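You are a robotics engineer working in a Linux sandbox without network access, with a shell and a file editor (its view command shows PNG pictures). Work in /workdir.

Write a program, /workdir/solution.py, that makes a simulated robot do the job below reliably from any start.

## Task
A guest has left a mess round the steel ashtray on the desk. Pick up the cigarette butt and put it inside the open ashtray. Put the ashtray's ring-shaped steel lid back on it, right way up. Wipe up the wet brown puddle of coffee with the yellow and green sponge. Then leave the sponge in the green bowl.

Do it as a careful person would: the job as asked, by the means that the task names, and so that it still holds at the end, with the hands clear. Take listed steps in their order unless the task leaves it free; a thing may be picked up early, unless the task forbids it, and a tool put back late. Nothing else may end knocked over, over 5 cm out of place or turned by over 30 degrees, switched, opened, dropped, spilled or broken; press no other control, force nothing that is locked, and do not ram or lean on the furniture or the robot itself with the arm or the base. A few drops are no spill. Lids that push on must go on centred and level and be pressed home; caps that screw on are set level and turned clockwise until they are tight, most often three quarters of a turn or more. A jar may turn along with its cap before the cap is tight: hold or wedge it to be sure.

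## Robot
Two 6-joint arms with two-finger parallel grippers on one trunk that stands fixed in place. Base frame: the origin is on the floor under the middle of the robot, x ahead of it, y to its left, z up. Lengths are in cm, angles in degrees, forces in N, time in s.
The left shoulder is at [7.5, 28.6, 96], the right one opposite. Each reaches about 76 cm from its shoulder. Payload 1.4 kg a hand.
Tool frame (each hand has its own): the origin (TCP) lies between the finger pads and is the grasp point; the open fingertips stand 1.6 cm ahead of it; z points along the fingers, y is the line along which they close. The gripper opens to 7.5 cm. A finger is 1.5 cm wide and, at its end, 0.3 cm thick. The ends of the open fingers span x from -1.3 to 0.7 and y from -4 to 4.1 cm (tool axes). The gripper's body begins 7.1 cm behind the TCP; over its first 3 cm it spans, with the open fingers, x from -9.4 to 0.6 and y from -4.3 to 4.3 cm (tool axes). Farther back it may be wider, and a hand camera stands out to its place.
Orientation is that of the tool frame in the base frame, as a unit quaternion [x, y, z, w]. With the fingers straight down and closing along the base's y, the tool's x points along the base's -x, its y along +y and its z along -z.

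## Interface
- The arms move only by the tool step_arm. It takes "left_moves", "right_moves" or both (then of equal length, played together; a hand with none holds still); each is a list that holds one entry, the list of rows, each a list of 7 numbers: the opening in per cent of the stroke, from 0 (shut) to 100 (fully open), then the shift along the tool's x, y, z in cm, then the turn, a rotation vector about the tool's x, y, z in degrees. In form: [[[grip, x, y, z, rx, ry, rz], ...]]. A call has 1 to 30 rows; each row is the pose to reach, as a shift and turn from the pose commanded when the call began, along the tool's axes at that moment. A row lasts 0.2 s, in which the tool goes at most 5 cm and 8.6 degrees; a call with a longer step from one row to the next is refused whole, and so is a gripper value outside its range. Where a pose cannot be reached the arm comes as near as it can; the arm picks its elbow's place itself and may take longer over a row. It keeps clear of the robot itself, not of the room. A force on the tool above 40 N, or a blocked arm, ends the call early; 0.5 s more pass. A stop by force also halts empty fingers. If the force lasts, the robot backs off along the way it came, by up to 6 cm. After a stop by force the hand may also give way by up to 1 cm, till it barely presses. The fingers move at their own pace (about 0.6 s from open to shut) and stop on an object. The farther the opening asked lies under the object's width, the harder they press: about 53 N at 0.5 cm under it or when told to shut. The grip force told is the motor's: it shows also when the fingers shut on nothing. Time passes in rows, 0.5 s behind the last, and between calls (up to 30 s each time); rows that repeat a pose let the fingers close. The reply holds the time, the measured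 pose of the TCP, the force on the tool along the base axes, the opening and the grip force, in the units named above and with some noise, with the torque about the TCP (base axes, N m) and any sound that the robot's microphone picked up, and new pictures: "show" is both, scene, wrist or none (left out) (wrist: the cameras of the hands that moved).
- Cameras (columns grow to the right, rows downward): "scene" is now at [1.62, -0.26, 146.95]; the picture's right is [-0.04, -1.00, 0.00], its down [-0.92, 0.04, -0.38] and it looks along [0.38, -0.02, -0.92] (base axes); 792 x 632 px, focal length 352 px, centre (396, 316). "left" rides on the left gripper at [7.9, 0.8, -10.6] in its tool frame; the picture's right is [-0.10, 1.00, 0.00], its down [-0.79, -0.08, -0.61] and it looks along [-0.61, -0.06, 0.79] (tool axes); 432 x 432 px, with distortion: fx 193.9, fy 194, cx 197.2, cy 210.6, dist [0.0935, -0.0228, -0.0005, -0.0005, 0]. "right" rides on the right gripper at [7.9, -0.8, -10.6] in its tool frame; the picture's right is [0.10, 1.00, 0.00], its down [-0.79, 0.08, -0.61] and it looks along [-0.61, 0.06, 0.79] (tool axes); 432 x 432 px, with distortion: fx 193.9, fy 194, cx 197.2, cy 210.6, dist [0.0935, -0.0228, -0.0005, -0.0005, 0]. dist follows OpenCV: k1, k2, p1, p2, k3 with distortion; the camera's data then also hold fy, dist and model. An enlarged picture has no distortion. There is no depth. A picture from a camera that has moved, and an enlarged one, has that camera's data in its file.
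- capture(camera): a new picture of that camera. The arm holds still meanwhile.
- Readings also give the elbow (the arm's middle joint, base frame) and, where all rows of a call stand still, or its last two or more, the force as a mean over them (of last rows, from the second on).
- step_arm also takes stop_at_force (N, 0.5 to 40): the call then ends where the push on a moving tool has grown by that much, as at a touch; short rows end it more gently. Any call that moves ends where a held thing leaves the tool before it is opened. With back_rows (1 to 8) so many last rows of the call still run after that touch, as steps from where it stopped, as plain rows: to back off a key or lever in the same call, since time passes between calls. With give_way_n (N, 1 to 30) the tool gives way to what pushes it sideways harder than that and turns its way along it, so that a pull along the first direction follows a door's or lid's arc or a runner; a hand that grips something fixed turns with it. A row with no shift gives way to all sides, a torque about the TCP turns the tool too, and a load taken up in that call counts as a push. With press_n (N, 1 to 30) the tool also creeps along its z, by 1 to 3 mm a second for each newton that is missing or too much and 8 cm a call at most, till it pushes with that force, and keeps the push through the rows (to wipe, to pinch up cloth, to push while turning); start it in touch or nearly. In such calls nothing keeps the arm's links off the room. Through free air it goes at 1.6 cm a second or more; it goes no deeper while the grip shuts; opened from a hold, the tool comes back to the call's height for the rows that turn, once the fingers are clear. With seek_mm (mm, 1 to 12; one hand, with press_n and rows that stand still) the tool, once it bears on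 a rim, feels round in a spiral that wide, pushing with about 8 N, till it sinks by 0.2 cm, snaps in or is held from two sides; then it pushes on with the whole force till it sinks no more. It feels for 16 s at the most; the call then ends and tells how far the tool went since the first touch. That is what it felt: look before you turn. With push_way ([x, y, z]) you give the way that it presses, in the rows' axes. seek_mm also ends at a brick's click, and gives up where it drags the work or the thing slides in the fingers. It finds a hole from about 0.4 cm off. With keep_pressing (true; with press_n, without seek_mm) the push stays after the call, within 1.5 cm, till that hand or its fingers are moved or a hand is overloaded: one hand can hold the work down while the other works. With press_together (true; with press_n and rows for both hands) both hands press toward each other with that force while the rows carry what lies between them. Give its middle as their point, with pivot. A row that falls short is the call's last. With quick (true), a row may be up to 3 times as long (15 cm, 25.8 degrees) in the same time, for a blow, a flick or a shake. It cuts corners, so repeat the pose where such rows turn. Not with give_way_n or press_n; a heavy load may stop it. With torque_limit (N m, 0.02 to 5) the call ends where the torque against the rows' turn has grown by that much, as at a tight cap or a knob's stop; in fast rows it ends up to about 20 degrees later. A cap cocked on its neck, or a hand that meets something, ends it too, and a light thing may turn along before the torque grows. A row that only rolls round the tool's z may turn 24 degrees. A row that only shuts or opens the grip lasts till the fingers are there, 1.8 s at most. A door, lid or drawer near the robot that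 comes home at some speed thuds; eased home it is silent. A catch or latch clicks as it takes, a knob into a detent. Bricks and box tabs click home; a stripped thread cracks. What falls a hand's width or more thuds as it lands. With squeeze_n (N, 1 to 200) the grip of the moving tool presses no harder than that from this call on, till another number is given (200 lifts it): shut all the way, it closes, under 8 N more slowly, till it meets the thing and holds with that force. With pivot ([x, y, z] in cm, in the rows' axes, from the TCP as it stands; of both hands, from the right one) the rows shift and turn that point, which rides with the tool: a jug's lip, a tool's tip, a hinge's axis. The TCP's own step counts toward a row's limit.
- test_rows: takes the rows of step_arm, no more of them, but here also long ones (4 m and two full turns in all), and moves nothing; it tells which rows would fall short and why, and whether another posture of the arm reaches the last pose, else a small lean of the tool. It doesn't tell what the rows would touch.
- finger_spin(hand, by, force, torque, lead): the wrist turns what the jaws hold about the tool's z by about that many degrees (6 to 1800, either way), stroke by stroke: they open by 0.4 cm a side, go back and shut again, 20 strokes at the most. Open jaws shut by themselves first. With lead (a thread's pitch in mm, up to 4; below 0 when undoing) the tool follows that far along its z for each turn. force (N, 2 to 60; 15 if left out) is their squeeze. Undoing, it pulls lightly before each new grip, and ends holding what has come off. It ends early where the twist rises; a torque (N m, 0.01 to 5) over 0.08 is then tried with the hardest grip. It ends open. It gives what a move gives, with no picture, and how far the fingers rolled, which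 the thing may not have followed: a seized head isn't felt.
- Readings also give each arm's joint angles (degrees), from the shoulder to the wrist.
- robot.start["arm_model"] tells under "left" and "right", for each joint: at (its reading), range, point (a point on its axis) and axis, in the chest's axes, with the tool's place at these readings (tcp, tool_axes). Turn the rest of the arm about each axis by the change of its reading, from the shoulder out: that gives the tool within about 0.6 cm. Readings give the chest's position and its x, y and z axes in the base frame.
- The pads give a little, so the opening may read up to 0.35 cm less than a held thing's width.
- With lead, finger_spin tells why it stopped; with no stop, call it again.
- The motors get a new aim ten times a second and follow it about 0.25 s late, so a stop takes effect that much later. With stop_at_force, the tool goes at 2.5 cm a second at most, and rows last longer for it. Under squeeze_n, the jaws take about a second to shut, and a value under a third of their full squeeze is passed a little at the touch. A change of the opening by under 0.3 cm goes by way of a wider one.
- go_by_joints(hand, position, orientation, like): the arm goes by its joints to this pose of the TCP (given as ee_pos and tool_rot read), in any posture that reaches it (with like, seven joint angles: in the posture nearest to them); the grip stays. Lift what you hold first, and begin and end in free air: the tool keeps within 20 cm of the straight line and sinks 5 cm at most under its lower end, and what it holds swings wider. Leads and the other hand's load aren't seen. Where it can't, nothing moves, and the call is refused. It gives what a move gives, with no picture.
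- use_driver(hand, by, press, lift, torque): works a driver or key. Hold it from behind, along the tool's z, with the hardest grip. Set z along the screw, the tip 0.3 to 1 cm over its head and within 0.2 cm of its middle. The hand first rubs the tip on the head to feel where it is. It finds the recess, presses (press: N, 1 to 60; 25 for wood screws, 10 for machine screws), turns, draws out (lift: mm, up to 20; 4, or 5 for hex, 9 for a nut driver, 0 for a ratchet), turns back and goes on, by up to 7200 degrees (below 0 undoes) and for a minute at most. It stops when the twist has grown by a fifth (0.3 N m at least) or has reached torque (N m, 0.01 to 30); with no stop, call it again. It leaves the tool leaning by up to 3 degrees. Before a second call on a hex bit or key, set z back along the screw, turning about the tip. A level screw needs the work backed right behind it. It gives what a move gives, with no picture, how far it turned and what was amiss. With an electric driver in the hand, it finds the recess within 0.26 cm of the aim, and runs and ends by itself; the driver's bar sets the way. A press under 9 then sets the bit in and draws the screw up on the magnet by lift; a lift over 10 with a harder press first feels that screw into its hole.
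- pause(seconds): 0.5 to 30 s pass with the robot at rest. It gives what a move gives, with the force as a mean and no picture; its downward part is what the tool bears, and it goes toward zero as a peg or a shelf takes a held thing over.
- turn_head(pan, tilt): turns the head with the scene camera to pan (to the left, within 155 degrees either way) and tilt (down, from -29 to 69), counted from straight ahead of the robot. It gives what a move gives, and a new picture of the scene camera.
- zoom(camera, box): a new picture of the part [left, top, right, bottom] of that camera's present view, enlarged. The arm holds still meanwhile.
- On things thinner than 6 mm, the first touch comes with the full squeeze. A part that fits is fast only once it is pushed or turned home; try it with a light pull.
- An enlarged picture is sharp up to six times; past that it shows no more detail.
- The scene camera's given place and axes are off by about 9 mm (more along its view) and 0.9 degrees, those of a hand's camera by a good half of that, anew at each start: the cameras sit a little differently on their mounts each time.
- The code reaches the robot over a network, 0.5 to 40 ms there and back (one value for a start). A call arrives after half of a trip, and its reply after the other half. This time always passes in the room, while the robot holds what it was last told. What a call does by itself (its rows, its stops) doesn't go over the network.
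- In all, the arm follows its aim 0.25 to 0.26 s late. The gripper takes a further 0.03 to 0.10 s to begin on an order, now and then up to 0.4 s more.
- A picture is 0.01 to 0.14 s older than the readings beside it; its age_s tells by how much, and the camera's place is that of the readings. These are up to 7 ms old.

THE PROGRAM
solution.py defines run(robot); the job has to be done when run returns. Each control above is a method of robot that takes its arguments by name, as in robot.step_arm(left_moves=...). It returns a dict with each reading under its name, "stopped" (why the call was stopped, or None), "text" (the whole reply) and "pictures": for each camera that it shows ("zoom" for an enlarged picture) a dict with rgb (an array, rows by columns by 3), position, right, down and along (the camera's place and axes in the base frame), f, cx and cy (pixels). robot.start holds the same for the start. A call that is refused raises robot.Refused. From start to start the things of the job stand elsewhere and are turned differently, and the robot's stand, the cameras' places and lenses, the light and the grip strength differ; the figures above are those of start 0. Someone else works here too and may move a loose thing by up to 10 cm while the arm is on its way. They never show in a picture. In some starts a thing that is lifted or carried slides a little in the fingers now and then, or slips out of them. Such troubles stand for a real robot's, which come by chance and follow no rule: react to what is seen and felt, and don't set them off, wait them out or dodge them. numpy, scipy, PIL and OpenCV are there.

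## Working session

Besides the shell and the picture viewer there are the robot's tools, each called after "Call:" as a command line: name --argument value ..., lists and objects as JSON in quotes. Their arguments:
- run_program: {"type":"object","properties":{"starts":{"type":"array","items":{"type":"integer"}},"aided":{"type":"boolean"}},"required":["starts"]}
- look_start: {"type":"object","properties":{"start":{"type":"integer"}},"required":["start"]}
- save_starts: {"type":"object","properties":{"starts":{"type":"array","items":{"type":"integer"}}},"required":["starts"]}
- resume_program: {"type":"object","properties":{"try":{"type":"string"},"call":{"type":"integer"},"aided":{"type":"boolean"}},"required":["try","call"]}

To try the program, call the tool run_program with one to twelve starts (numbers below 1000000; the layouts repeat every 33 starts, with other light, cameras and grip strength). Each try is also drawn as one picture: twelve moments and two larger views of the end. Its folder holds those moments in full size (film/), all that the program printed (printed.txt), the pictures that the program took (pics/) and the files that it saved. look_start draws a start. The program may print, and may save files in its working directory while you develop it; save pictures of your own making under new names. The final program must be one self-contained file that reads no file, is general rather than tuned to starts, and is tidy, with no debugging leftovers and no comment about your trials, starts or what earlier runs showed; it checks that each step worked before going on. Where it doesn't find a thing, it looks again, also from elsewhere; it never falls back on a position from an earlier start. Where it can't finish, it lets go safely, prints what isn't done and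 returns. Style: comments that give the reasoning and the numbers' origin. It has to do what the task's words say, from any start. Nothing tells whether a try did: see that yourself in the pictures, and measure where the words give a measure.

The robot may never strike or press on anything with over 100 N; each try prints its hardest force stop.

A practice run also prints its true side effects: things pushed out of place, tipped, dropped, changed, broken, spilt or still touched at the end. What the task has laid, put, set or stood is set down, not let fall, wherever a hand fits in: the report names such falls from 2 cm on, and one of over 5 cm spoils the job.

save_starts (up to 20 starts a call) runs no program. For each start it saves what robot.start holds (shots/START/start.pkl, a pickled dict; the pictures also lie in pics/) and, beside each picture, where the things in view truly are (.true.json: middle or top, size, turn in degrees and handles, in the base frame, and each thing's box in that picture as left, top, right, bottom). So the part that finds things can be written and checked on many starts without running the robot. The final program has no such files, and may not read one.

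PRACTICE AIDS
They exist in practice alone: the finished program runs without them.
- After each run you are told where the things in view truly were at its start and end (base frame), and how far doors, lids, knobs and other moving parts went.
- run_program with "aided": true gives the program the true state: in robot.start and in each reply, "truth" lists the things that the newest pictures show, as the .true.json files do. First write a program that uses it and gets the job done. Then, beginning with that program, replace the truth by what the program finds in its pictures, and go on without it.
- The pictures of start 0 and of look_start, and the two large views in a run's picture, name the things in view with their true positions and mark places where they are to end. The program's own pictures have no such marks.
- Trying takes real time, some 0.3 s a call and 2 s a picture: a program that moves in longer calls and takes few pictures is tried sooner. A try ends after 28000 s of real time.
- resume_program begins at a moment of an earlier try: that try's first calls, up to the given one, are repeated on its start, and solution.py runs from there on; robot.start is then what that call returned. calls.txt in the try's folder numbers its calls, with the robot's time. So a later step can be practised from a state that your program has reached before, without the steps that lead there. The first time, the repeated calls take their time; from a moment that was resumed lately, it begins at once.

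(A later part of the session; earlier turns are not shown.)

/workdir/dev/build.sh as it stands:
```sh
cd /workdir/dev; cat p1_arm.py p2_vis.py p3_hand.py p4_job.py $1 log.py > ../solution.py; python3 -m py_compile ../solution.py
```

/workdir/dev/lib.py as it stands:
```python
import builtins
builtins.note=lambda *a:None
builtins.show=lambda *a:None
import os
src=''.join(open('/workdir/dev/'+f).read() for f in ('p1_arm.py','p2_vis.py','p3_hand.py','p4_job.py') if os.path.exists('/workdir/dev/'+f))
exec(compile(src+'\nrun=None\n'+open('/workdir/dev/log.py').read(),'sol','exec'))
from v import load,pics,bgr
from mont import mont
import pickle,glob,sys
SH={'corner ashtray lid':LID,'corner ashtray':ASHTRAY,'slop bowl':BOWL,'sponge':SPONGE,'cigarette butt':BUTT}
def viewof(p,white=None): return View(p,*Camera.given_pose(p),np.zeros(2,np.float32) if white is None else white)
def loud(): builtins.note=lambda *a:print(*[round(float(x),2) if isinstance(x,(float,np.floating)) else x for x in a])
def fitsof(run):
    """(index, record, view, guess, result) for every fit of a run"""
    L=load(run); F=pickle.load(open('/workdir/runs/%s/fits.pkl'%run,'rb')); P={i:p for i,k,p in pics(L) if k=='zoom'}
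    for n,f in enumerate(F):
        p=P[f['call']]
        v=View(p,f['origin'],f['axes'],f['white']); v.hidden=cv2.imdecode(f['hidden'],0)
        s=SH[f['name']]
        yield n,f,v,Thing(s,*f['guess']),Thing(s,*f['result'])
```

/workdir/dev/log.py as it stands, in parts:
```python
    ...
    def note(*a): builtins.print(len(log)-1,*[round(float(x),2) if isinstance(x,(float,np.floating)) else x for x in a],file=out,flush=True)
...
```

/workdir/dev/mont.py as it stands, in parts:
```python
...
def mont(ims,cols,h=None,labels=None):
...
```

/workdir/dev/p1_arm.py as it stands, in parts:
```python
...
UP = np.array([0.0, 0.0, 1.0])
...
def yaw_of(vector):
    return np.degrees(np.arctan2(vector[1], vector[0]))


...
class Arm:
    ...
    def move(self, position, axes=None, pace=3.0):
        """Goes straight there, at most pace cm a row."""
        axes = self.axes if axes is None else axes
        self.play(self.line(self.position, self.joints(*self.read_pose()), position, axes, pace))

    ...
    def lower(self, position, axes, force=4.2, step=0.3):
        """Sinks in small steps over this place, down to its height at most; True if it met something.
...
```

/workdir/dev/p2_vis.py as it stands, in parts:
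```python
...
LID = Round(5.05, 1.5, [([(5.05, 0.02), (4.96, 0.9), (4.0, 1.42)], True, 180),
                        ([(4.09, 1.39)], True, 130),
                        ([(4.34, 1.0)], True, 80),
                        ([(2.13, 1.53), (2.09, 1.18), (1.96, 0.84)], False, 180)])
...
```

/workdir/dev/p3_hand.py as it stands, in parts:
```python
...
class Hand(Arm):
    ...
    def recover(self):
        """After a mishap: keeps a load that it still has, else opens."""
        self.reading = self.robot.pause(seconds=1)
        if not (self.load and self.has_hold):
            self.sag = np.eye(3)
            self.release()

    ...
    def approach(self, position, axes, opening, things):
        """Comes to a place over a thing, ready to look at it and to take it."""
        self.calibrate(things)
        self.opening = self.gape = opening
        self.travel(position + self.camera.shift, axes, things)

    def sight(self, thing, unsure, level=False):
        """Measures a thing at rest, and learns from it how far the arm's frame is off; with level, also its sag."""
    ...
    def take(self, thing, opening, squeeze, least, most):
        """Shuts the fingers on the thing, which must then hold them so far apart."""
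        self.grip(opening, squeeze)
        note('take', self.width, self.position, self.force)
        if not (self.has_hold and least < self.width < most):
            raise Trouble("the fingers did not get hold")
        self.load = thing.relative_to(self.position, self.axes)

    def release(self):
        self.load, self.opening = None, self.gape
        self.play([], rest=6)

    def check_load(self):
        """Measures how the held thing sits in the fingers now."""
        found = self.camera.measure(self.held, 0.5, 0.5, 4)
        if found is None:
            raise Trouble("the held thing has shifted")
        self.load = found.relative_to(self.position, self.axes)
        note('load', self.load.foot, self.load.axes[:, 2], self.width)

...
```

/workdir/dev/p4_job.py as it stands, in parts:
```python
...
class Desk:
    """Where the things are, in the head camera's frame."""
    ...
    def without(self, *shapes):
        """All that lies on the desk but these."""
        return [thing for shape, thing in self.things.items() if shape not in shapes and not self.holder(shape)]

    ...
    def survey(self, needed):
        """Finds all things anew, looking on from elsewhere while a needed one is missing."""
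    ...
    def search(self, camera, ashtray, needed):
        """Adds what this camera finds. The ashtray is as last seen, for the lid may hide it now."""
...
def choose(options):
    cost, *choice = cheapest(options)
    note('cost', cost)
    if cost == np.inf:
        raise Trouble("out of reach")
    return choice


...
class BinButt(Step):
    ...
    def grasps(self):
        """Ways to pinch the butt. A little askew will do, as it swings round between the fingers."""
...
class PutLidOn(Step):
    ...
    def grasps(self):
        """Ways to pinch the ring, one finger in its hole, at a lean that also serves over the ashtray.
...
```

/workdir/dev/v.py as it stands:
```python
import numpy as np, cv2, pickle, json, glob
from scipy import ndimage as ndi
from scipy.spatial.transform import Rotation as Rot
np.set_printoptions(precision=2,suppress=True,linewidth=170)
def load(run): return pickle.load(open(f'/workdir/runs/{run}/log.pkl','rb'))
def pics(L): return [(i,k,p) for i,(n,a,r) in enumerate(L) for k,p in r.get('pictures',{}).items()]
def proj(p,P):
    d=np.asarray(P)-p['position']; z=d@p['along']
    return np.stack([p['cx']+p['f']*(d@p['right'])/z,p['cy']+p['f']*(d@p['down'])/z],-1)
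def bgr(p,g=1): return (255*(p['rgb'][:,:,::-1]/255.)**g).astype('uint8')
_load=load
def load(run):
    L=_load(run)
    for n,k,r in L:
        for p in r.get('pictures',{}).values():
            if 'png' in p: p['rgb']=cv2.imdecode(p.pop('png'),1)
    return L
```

View /workdir/dev/a.png

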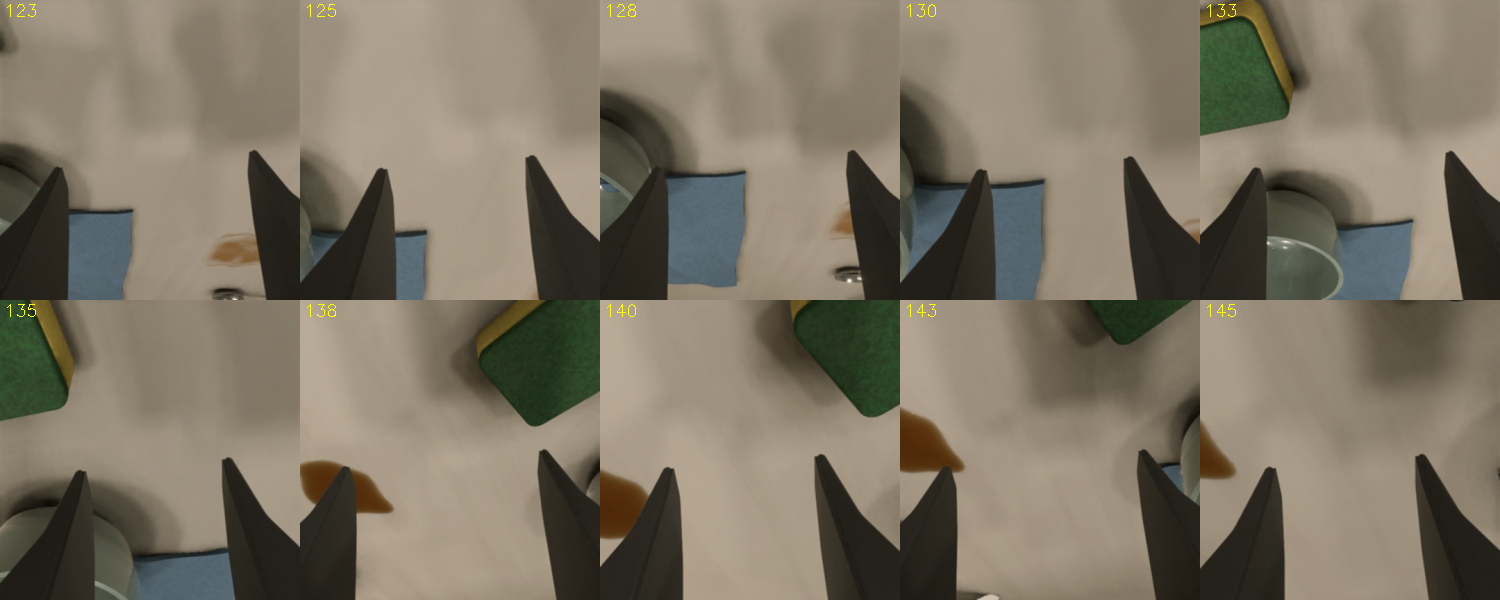

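```bash
cd /workdir/dev; ls -la p?_*.py ../solution.py; cat > t3.py <<'E'
from lib import *
ims=[];lab=[]
for run,calls in (('014_start9',(37,40,41,57,140,144)),('014_start14',(38,41)),('014_start11',(81,84,108,132))):
    L=load(run)
    for c in calls:
        if 'zoom' in L[c][2].get('pictures',{}): ims.append(bgr(L[c][2]['pictures']['zoom'],.8)); lab.append(run[4:]+' %d'%c)
    if run=='014_start9':
        for c in range(34,42): print(c,L[c][0],L[c][2].get('right_ee_pos'),L[c][2].get('right_force'),L[c][2].get('right_joint angles'))
cv2.imwrite('a.png',mont(ims,4,380,lab))
E
python3 t3.py
```

```text
-rw-r--r-- 1 agent agent 72854 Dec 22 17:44 ../solution.py
-rw-r--r-- 1 agent agent 10471 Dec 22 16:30 p1_arm.py
-rw-r--r-- 1 agent agent 23934 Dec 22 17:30 p2_vis.py
-rw-r--r-- 1 agent agent  8597 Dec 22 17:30 p3_hand.py
-rw-r--r-- 1 agent agent 27371 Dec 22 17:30 p4_job.py
34 step_arm [41.83, -26.98, 76.57] [-1.7, -0.3, 3.2] [10.0, 39.5, 0.0, 102.9, 36.6, 90.6, -44.7]
35 step_arm [41.71, -27.08, 82.6] [-0.9, -0.5, -1.8] [9.9, 32.3, 0.0, 99.0, 47.9, 90.7, -44.8]
36 step_arm [64.7, -18.37, 83.23] [-1.6, -0.3, 1.4] [10.8, 58.6, 0.0, 55.3, 30.4, 87.5, -3.9]
37 zoom None None None
38 step_arm [64.15, -18.29, 81.5] [7.6, 1.2, -1.4] [10.8, 55.5, 0.0, 66.7, 18.9, 86.8, -3.3]
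39 step_arm [62.5, -12.08, 81.65] [3.4, 0.2, -1.2] [17.6, 54.9, 0.0, 67.6, 18.3, 90.5, 1.9]
40 zoom None None None
41 zoom None None None
```

View /workdir/dev/a.png

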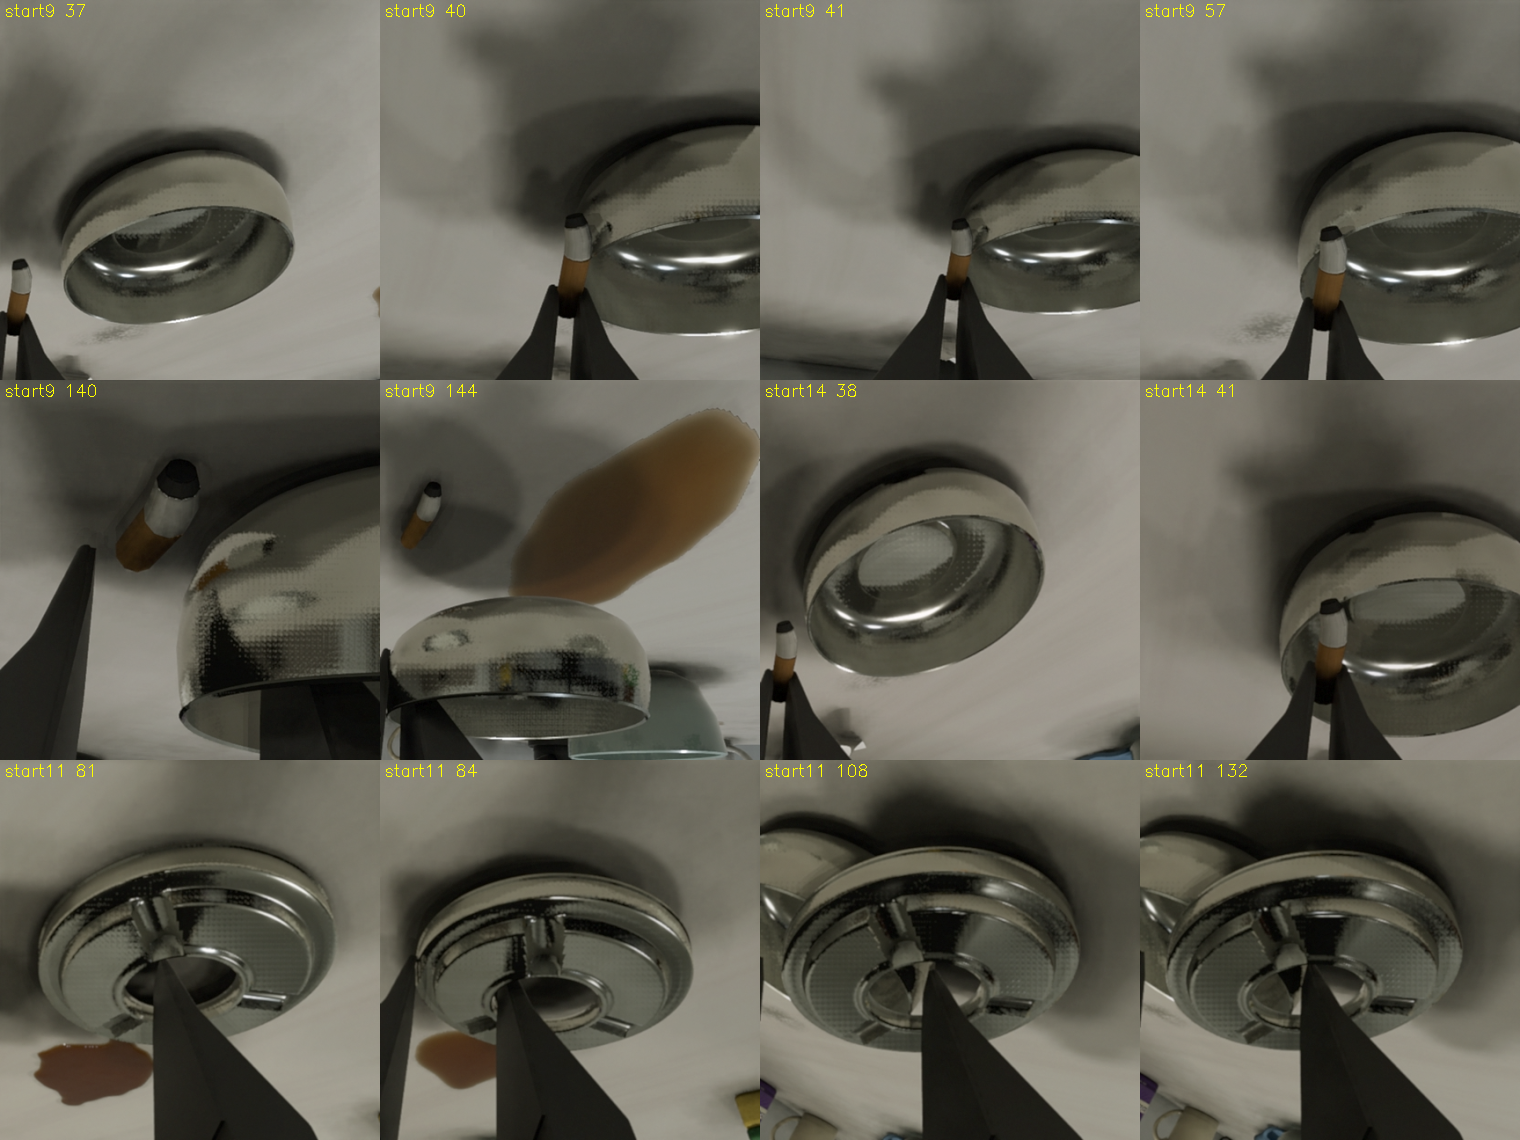

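```bash
cd /workdir/dev; cat > lids.py <<'E'
from lib import *
import re
for run in sorted(os.listdir('../runs')):
    if run[:3] not in sys.argv[1:]: continue
    try: N=open('../runs/%s/notes.txt'%run).read(); L=pickle.load(open('../runs/%s/log.pkl'%run,'rb'))
    except Exception: continue
    for m in re.finditer(r'^(\d+) lid off \[(.*?)\]\n(\d+) take (\S+)',N,re.M):
        c=int(m[3]); r=L[c][2]; h='right' if 'right_moves' in L[c][1] else 'left'
        A=Rotation.from_quat(r[h+'_tool_rot']).as_matrix(); off=np.array(m[2].split(),float)
        fwd=np.cross(A[:,1],UP); t=[t for t in L[c-1][2].get('truth') or [] if t['name']=='corner ashtray lid']
        rest=N[m.end():]; nxt=re.search(r'^(\d+) (down|STOP|TROUBLE).*',rest,re.M); loads=re.findall(r'^\d+ load \[(.*?)\] \[(.*?)\] (\S+)',rest[:nxt.start()],re.M)
        t=t[0] if t else {}
        yaw=t.get('yaw',t.get('turn',np.nan))
        print(run,c,'lean %.0f'%np.degrees(np.arccos(-A[2,2])),'fwd %.2f side %.2f z %.2f'%(off@fwd,off@A[:,1],off[2]),'notch %.0f'%((yaw-yaw_of(A[:,1]))%120),'tilt',t.get('tilt'),'w',m[4],'F',r[h+'_finger_force'],[(float(a.split()[0]),float(b.split()[1]),float(w)) for a,b,w in loads],nxt[2],int(nxt[1])-c)
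E
python3 lids.py 007 008 009 010 011 012 013 014
```

```text
009_start0 86 lean 22 fwd -0.04 side 0.15 z -0.14 notch 46 tilt 0 w 3.32 F 25.5 [(-0.01, -0.01, 3.32), (-0.04, -0.01, 3.31), (0.01, -0.01, 3.31)] down 19
009_start12 133 lean 33 fwd 0.14 side 0.23 z -0.36 notch 45 tilt 0 w 3.27 F 27.5 [(0.31, -0.01, 3.26), (0.35, -0.0, 3.26)] TROUBLE 6
009_start3 113 lean 38 fwd 0.23 side 0.05 z -0.19 notch 79 tilt 0 w 3.25 F 26.8 [(0.33, -0.02, 3.22), (0.3, -0.03, 3.22), (0.32, -0.03, 3.22)] down 15
009_start7 76 lean 26 fwd 0.06 side -0.02 z -0.19 notch 97 tilt 0 w 3.33 F 24.9 [(0.13, -0.01, 3.33), (0.12, -0.02, 3.33), (0.13, -0.02, 3.33)] down 19
010_start17 31 lean 18 fwd 0.22 side 0.12 z -0.23 notch 23 tilt 0 w 3.32 F 24.6 [(-0.0, -0.02, 3.32), (-0.04, -0.02, 3.31), (-0.07, -0.01, 3.31)] down 14
011_start0 67 lean 22 fwd 0.11 side 0.04 z -0.17 notch 46 tilt 0 w 3.35 F 25.0 [] STOP 1
011_start0 91 lean 22 fwd 0.07 side 0.15 z -0.15 notch 44 tilt 0 w 3.34 F 24.8 [(-0.02, -0.01, 3.34), (-0.05, -0.02, 3.34), (-0.02, -0.02, 3.33)] down 16
011_start1 66 lean 15 fwd 0.15 side 0.13 z -0.24 notch 87 tilt 0 w 3.37 F 27.8 [(-0.0, -0.0, 3.37), (-0.02, -0.01, 3.37), (0.02, -0.01, 3.37)] down 20
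011_start12 74 lean 30 fwd 0.18 side -0.11 z -0.18 notch 45 tilt 0 w 3.27 F 27.1 [(0.22, -0.0, 3.27), (0.17, -0.01, 3.26), (0.16, -0.01, 3.26)] down 14
011_start3 70 lean 40 fwd -0.13 side -0.04 z -0.25 notch 70 tilt 0 w 3.33 F 24.3 [] STOP 1
011_start3 92 lean 43 fwd 0.07 side -0.04 z -0.20 notch 91 tilt 0 w 3.37 F 26.6 [(0.49, -0.01, 3.37), (0.5, -0.01, 3.35), (0.5, -0.02, 3.35)] down 14
011_start5 81 lean 33 fwd 0.06 side -0.01 z -0.26 notch 78 tilt 0 w 3.26 F 23.4 [(0.46, -0.01, 3.26), (0.42, -0.01, 3.25), (0.43, -0.01, 3.25)] down 18
011_start6 66 lean 17 fwd 0.11 side -0.13 z -0.13 notch 58 tilt 0 w 3.31 F 23.7 [(0.05, -0.03, 3.31), (0.06, -0.02, 3.31), (0.02, -0.02, 3.31)] down 24
012_start10 80 lean 26 fwd 0.07 side 0.04 z -0.14 notch 88 tilt 0 w 3.28 F 25.3 [(0.22, -0.01, 3.28), (0.18, -0.02, 3.25), (0.19, -0.02, 3.25)] down 19
012_start11 92 lean 22 fwd -0.13 side -0.11 z -0.31 notch 105 tilt 0 w 3.23 F 25.4 [(0.16, -0.01, 3.23), (0.09, -0.02, 3.23), (0.06, -0.01, 3.23)] down 14
012_start2 73 lean 20 fwd 0.04 side -0.02 z -0.16 notch 16 tilt 0 w 3.22 F 26.4 [(0.07, -0.01, 3.22), (0.09, -0.05, 3.25), (0.1, -0.05, 3.25)] down 14
012_start4 70 lean 44 fwd 0.02 side -0.01 z -0.17 notch 36 tilt 0 w 3.4 F 25.0 [(0.48, -0.01, 3.39), (1.75, 0.08, 3.39), (0.75, 0.05, 3.39)] down 25
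012_start7 79 lean 29 fwd 0.03 side 0.02 z -0.26 notch 102 tilt 0 w 3.33 F 25.3 [(0.18, -0.04, 3.33), (0.18, -0.04, 3.33), (0.18, -0.04, 3.33)] down 19
012_start8 72 lean 19 fwd -0.08 side 0.13 z -0.25 notch 56 tilt 0 w 3.33 F 25.8 [(0.06, -0.0, 3.33), (0.09, -0.02, 3.34), (0.03, -0.0, 3.34)] down 14
012_start9 152 lean 40 fwd -0.33 side -0.07 z -0.21 notch 81 tilt 0 w 3.39 F 25.9 [(0.36, -0.02, 3.39), (0.33, -0.02, 3.37), (0.31, -0.02, 3.37)] down 17
013_start4 131 lean 46 fwd -0.11 side 0.06 z -0.52 notch 81 tilt 26 w 3.33 F 28.1 [(0.6, -0.01, 3.33), (0.4, -0.01, 3.32), (0.53, -0.01, 3.32)] down 33
014_start11 82 lean 18 fwd 0.17 side 0.09 z -0.18 notch 115 tilt 0 w 3.31 F 25.5 [(-0.14, -0.08, 3.25)] STOP 4
014_start11 133 lean 37 fwd 0.35 side -0.53 z 0.10 notch 118 tilt 26 w 3.32 F 26.6 [] STOP 1
014_start11 158 lean 38 fwd 0.25 side -0.24 z -0.23 notch 13 tilt 25 w 3.3 F 25.3 [(0.16, -0.0, 3.3)] STOP 3
014_start11 186 lean 35 fwd 0.01 side -0.65 z -0.00 notch 97 tilt 25 w 3.29 F 26.4 [(0.11, -0.06, 3.29)] STOP 3
014_start11 217 lean 41 fwd 0.30 side -0.27 z 0.05 notch 0 tilt 25 w 3.34 F 25.4 [(0.04, -0.03, 3.34), (0.09, -0.06, 3.34), (-0.01, -0.11, 3.26)] STOP 31
014_start13 84 lean 33 fwd 0.25 side -0.06 z -0.29 notch 71 tilt 0 w 3.28 F 26.5 [(0.46, -0.02, 3.28), (0.34, -0.03, 3.28), (0.38, -0.03, 3.27)] down 16
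014_start14 88 lean 28 fwd 0.21 side 0.03 z -0.25 notch 47 tilt 0 w 3.27 F 26.3 [(0.34, -0.01, 3.27), (0.34, -0.01, 3.27), (0.32, -0.02, 3.28)] down 14
014_start15 67 lean 15 fwd -0.02 side -0.05 z -0.26 notch 116 tilt 0 w 3.34 F 25.8 [(-0.08, -0.01, 3.34), (-0.13, -0.02, 3.34), (-0.14, -0.02, 3.33)] down 18
014_start4 64 lean 44 fwd 0.17 side 0.02 z -0.29 notch 36 tilt 0 w 3.36 F 23.7 [(0.57, -0.01, 3.36), (0.47, -0.01, 3.31), (0.53, -0.01, 3.31)] down 14
014_start9 282 lean 24 fwd -0.08 side -0.02 z -0.30 notch 81 tilt 0 w 3.27 F 25.1 [(-0.02, -0.0, 3.27), (-0.14, -0.01, 3.24), (-0.09, -0.01, 3.24)] down 17
```

```bash
cd /workdir/dev; cat > x_grip.py <<'E'


def run(robot):
    desk = Desk(robot)
    step = PutLidOn(desk)
    desk.survey(step.needs)
    for squeeze, deep in [(28,0),(10,0),(50,0),(10,1),(28,1),(50,1)]*2:
        try:
            lid = desk[LID]
            hand, grasp, axes, opening = choose(step.grasps())
            hand.approach(lid.foot + 5 * UP - axes @ grasp, axes, opening, desk.without())
            for height, unsure in ((3, 1.2), (2, 0.4)):
                position = hand.sight(lid, unsure, level=True).foot - axes @ grasp
                hand.move(position + height * UP, axes, pace=0.8)
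            hand.move(position + 0.8 * UP, axes, pace=0.6)
            hand.lower(position + (-0.6 if deep else 0.3) * UP, axes, step=0.2)
            seen = hand.sight(lid, 0.4)
            off = seen.foot - hand.position - hand.axes @ grasp
            hand.take(seen, 0, squeeze, 2.5, 3.9)
            home = hand.position; res = []
            try:
                for d in ([0,0,1.6],[-3,-5,1.8],[0,0,1.8],[-3,-5,1.8],[0,0,1.8]):
                    hand.move(home + d, axes, pace=0.8 if not res else 2)
                    hand.check_load()
                    res.append('%.2f/%.2f/%.2f' % (hand.load.foot[2], hand.load.axes[1,2], hand.width))
                hand.move(home + 0.1 * UP, axes, pace=0.5)
            finally:
                note('RESULT', squeeze, deep, off[2], *res)
            hand.release()
            hand.move(hand.position + 4 * UP, axes, pace=1)
        except Trouble as t:
            note('TROUBLE', t)
            hand.recover(); desk.fresh = False; desk.survey(step.needs)
E
sh build.sh x_grip.py
```

```text
(no output)
```

Call:
run_program --starts '[11,3]' --aided true

```text
start 11: the program ran to its end; ended at 380 s after 278 calls; force stops 0; side effects: sponge was laid on the spill, not wiped over it; picture: runs/015_start11/film.png
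truly, at the start (base frame, cm): cigarette butt middle [40.8, -18.2, 75.4], turned -110.0 degrees; corner ashtray middle [52.9, -11.6, 76.7], turned -120.0 degrees; corner ashtray lid middle [39.6, 11.2, 75.7], turned -117.0 degrees; sponge middle [42.1, 32.7, 76.6]; slop bowl middle [67.3, 28.5, 78.7], turned 158.0 degrees
truly, at the end (base frame, cm): cigarette butt middle [40.8, -18.2, 75.4], turned -110.0 degrees; corner ashtray middle [53.5, -13.8, 76.7], turned -114.0 degrees; corner ashtray lid middle [50.9, -1.7, 75.7], turned -153.0 degrees; sponge middle [42.1, 32.7, 76.6]; slop bowl middle [67.3, 28.5, 78.7], turned 158.0 degrees; middle desk drawer middle [53.0, 8.5, 63.8], slid to 0.0 (shut 0.0, open 29.0); flask cap middle [8.7, -50.7, 92.6], turned 180.0 degrees; yellow flask middle [8.7, -50.7, 82.8], turned 180.0 degrees; used napkin middle [82.7, -0.6, 77.0], its own corners [[75.5, -1.0, 78.7], [82.1, 5.7, 75.3], [90.0, -0.5, 75.1], [84.2, -3.9, 82.4]], 58% lying open; right desk drawer middle [53.4, -31.2, 64.1], slid to 0.0 (shut 0.0, open 29.0); black flip-top case middle [1.2, -65.9, 75.7], turned 180.0 degrees
truly, parts that move: right desk drawer slides from 0 (shut) to 290 (open) mm: 0 at the start, 0 to 0 on the way, 0 at the end; socket switch turns from -7 (shut) to 7 (open) degrees: -7 at the start, -7 to -7 on the way, -7 at the end; middle desk drawer slides from 0 (shut) to 290 (open) mm: 0 at the start, 0 to 0 on the way, 0 at the end
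CRASH Trouble('stopped in row 4 (left hand): the held thing left the tool; the commanded pose is now the measured one')

start 3: the program ran to its end; ended at 394 s after 296 calls; force stops 0; side effects: sponge was laid on the spill, not wiped over it; picture: runs/015_start3/film.png
truly, at the start (base frame, cm): cigarette butt middle [49.0, -21.8, 75.4], turned -25.0 degrees; corner ashtray middle [66.5, -21.1, 76.7], turned 169.0 degrees; corner ashtray lid middle [41.5, -13.0, 75.7], turned -178.0 degrees; sponge middle [39.2, 14.7, 76.6]; slop bowl middle [51.6, 14.2, 78.5], turned -90.0 degrees; yellow flask middle [8.7, -70.7, 82.8], turned 180.0 degrees; crumpled tissue middle [6.4, -78.4, 73.9], its own corners [[4.7, -74.6, 76.3], [8.9, -74.4, 73.8], [9.9, -80.7, 75.7], [6.1, -81.8, 77.2]], 55% lying open
truly, at the end (base frame, cm): cigarette butt middle [49.0, -21.8, 75.4], turned -25.0 degrees; corner ashtray middle [66.5, -21.1, 76.7], turned 169.0 degrees; corner ashtray lid middle [43.7, -17.1, 75.7], turned 165.0 degrees; sponge middle [39.2, 14.7, 76.6]; slop bowl middle [51.6, 14.2, 78.5], turned -90.0 degrees; middle desk drawer middle [53.0, -11.5, 63.8], slid to 0.0 (shut 0.0, open 29.0); right desk drawer middle [53.4, -51.2, 64.1], slid to 0.0 (shut 0.0, open 29.0); used napkin middle [82.7, -20.6, 77.0], its own corners [[75.5, -21.0, 78.7], [82.1, -14.3, 75.3], [90.0, -20.5, 75.1], [84.2, -23.9, 82.4]], 58% lying open
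truly, parts that move: right desk drawer slides from 0 (shut) to 290 (open) mm: 0 at the start, 0 to 0 on the way, 0 at the end; middle desk drawer slides from 0 (shut) to 290 (open) mm: 0 at the start, 0 to 0 on the way, 0 at the end
```

```bash
cd /workdir/runs; for r in 015_*; do echo $r; grep 'RESULT\|TROUBLE' $r/notes.txt | cut -c1-120; done
```

```text
015_start11
42 RESULT 28 0 -0.21 1.82/-0.04/3.21 1.81/-0.04/3.21 1.81/-0.04/3.21 1.81/-0.04/3.21 1.84/-0.03/3.21
62 RESULT 10 0 -0.22 1.73/-0.03/3.34 1.76/-0.03/3.34 1.75/-0.02/3.34
62 TROUBLE stopped in row 6 (right hand): the held thing left the tool; the commanded pose is now the measured one
95 RESULT 50 0 -0.18 1.74/-0.03/3.24 1.71/-0.03/3.24 1.82/-0.03/3.24 1.75/-0.04/3.24 1.75/-0.04/3.24
123 RESULT 10 1 -0.25 1.78/-0.01/3.33 1.84/-0.02/3.32 1.79/-0.03/3.36 1.91/-0.03/3.36 1.84/-0.04/3.36
152 RESULT 28 1 -0.15 1.82/-0.02/3.35 1.84/-0.02/3.35 1.85/-0.01/3.35 1.83/-0.02/3.35 1.86/-0.02/3.32
182 RESULT 50 1 -0.15 1.81/-0.03/3.24 1.83/-0.02/3.28 1.89/-0.03/3.28 1.85/-0.03/3.28 1.87/-0.03/3.28
200 RESULT 28 0 -0.23 1.78/-0.02/3.31
200 TROUBLE stopped in row 6 (right hand): the held thing left the tool; the commanded pose is now the measured one
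233 RESULT 10 0 -0.23 1.81/-0.08/3.32 1.84/-0.09/3.32 1.78/-0.09/3.32 1.81/-0.09/3.28 1.77/-0.09/3.28
240 TROUBLE a thing is no longer where it was seen
276 RESULT 10 1 -0.13 1.71/0.00/3.54 1.72/0.00/3.54 1.71/0.00/3.54 1.71/0.00/3.54
276 TROUBLE stopped in row 5 (left hand): the held thing left the tool; the commanded pose is now the measured one
015_start3
40 RESULT 28 0 -0.13 1.78/-0.03/3.32 1.80/-0.03/3.32 1.80/-0.03/3.32 1.80/-0.03/3.32 1.79/-0.03/3.32
63 RESULT 10 0 -0.27 1.90/-0.01/3.35 1.89/-0.01/3.35 1.90/-0.01/3.35 1.89/-0.01/3.35 1.93/-0.01/3.35
87 RESULT 50 0 -0.15 1.82/-0.01/3.27 1.81/-0.01/3.27 1.81/-0.01/3.27 1.81/-0.01/3.27 1.82/-0.01/3.27
112 RESULT 10 1 -0.13 1.76/0.00/3.33 1.80/-0.00/3.33 1.77/0.00/3.33 1.77/0.00/3.33 1.78/0.00/3.33
137 RESULT 28 1 -0.13 1.78/-0.00/3.27 1.77/0.00/3.27 1.75/-0.00/3.27 1.74/0.00/3.27 1.76/-0.00/3.27
162 RESULT 50 1 -0.15 1.73/-0.00/3.25 1.77/-0.00/3.25 1.74/-0.00/3.25 1.75/-0.01/3.25 1.75/-0.01/3.25
186 RESULT 28 0 -0.16 1.74/-0.00/3.28 1.77/-0.00/3.28 1.74/-0.00/3.28 1.79/-0.00/3.28 1.78/-0.00/3.28
209 RESULT 10 0 -0.16 1.71/0.00/3.28 1.75/-0.00/3.28 1.76/-0.00/3.28 1.74/-0.00/3.28 1.79/0.00/3.28
233 RESULT 50 0 -0.15 1.75/-0.00/3.24 1.78/-0.00/3.24 1.76/0.00/3.24 1.68/-0.04/3.22 1.65/-0.04/3.22
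248 RESULT 10 1 -0.15
248 TROUBLE stopped in row 5 (right hand): the held thing left the tool; the commanded pose is now the measured one
260 TROUBLE a thing seems to have been moved
294 RESULT 50 1 -0.13 1.78/-0.01/3.30 1.77/-0.01/3.30 1.81/-0.01/3.30 1.81/-0.01/3.30 1.81/-0.01/3.28
```

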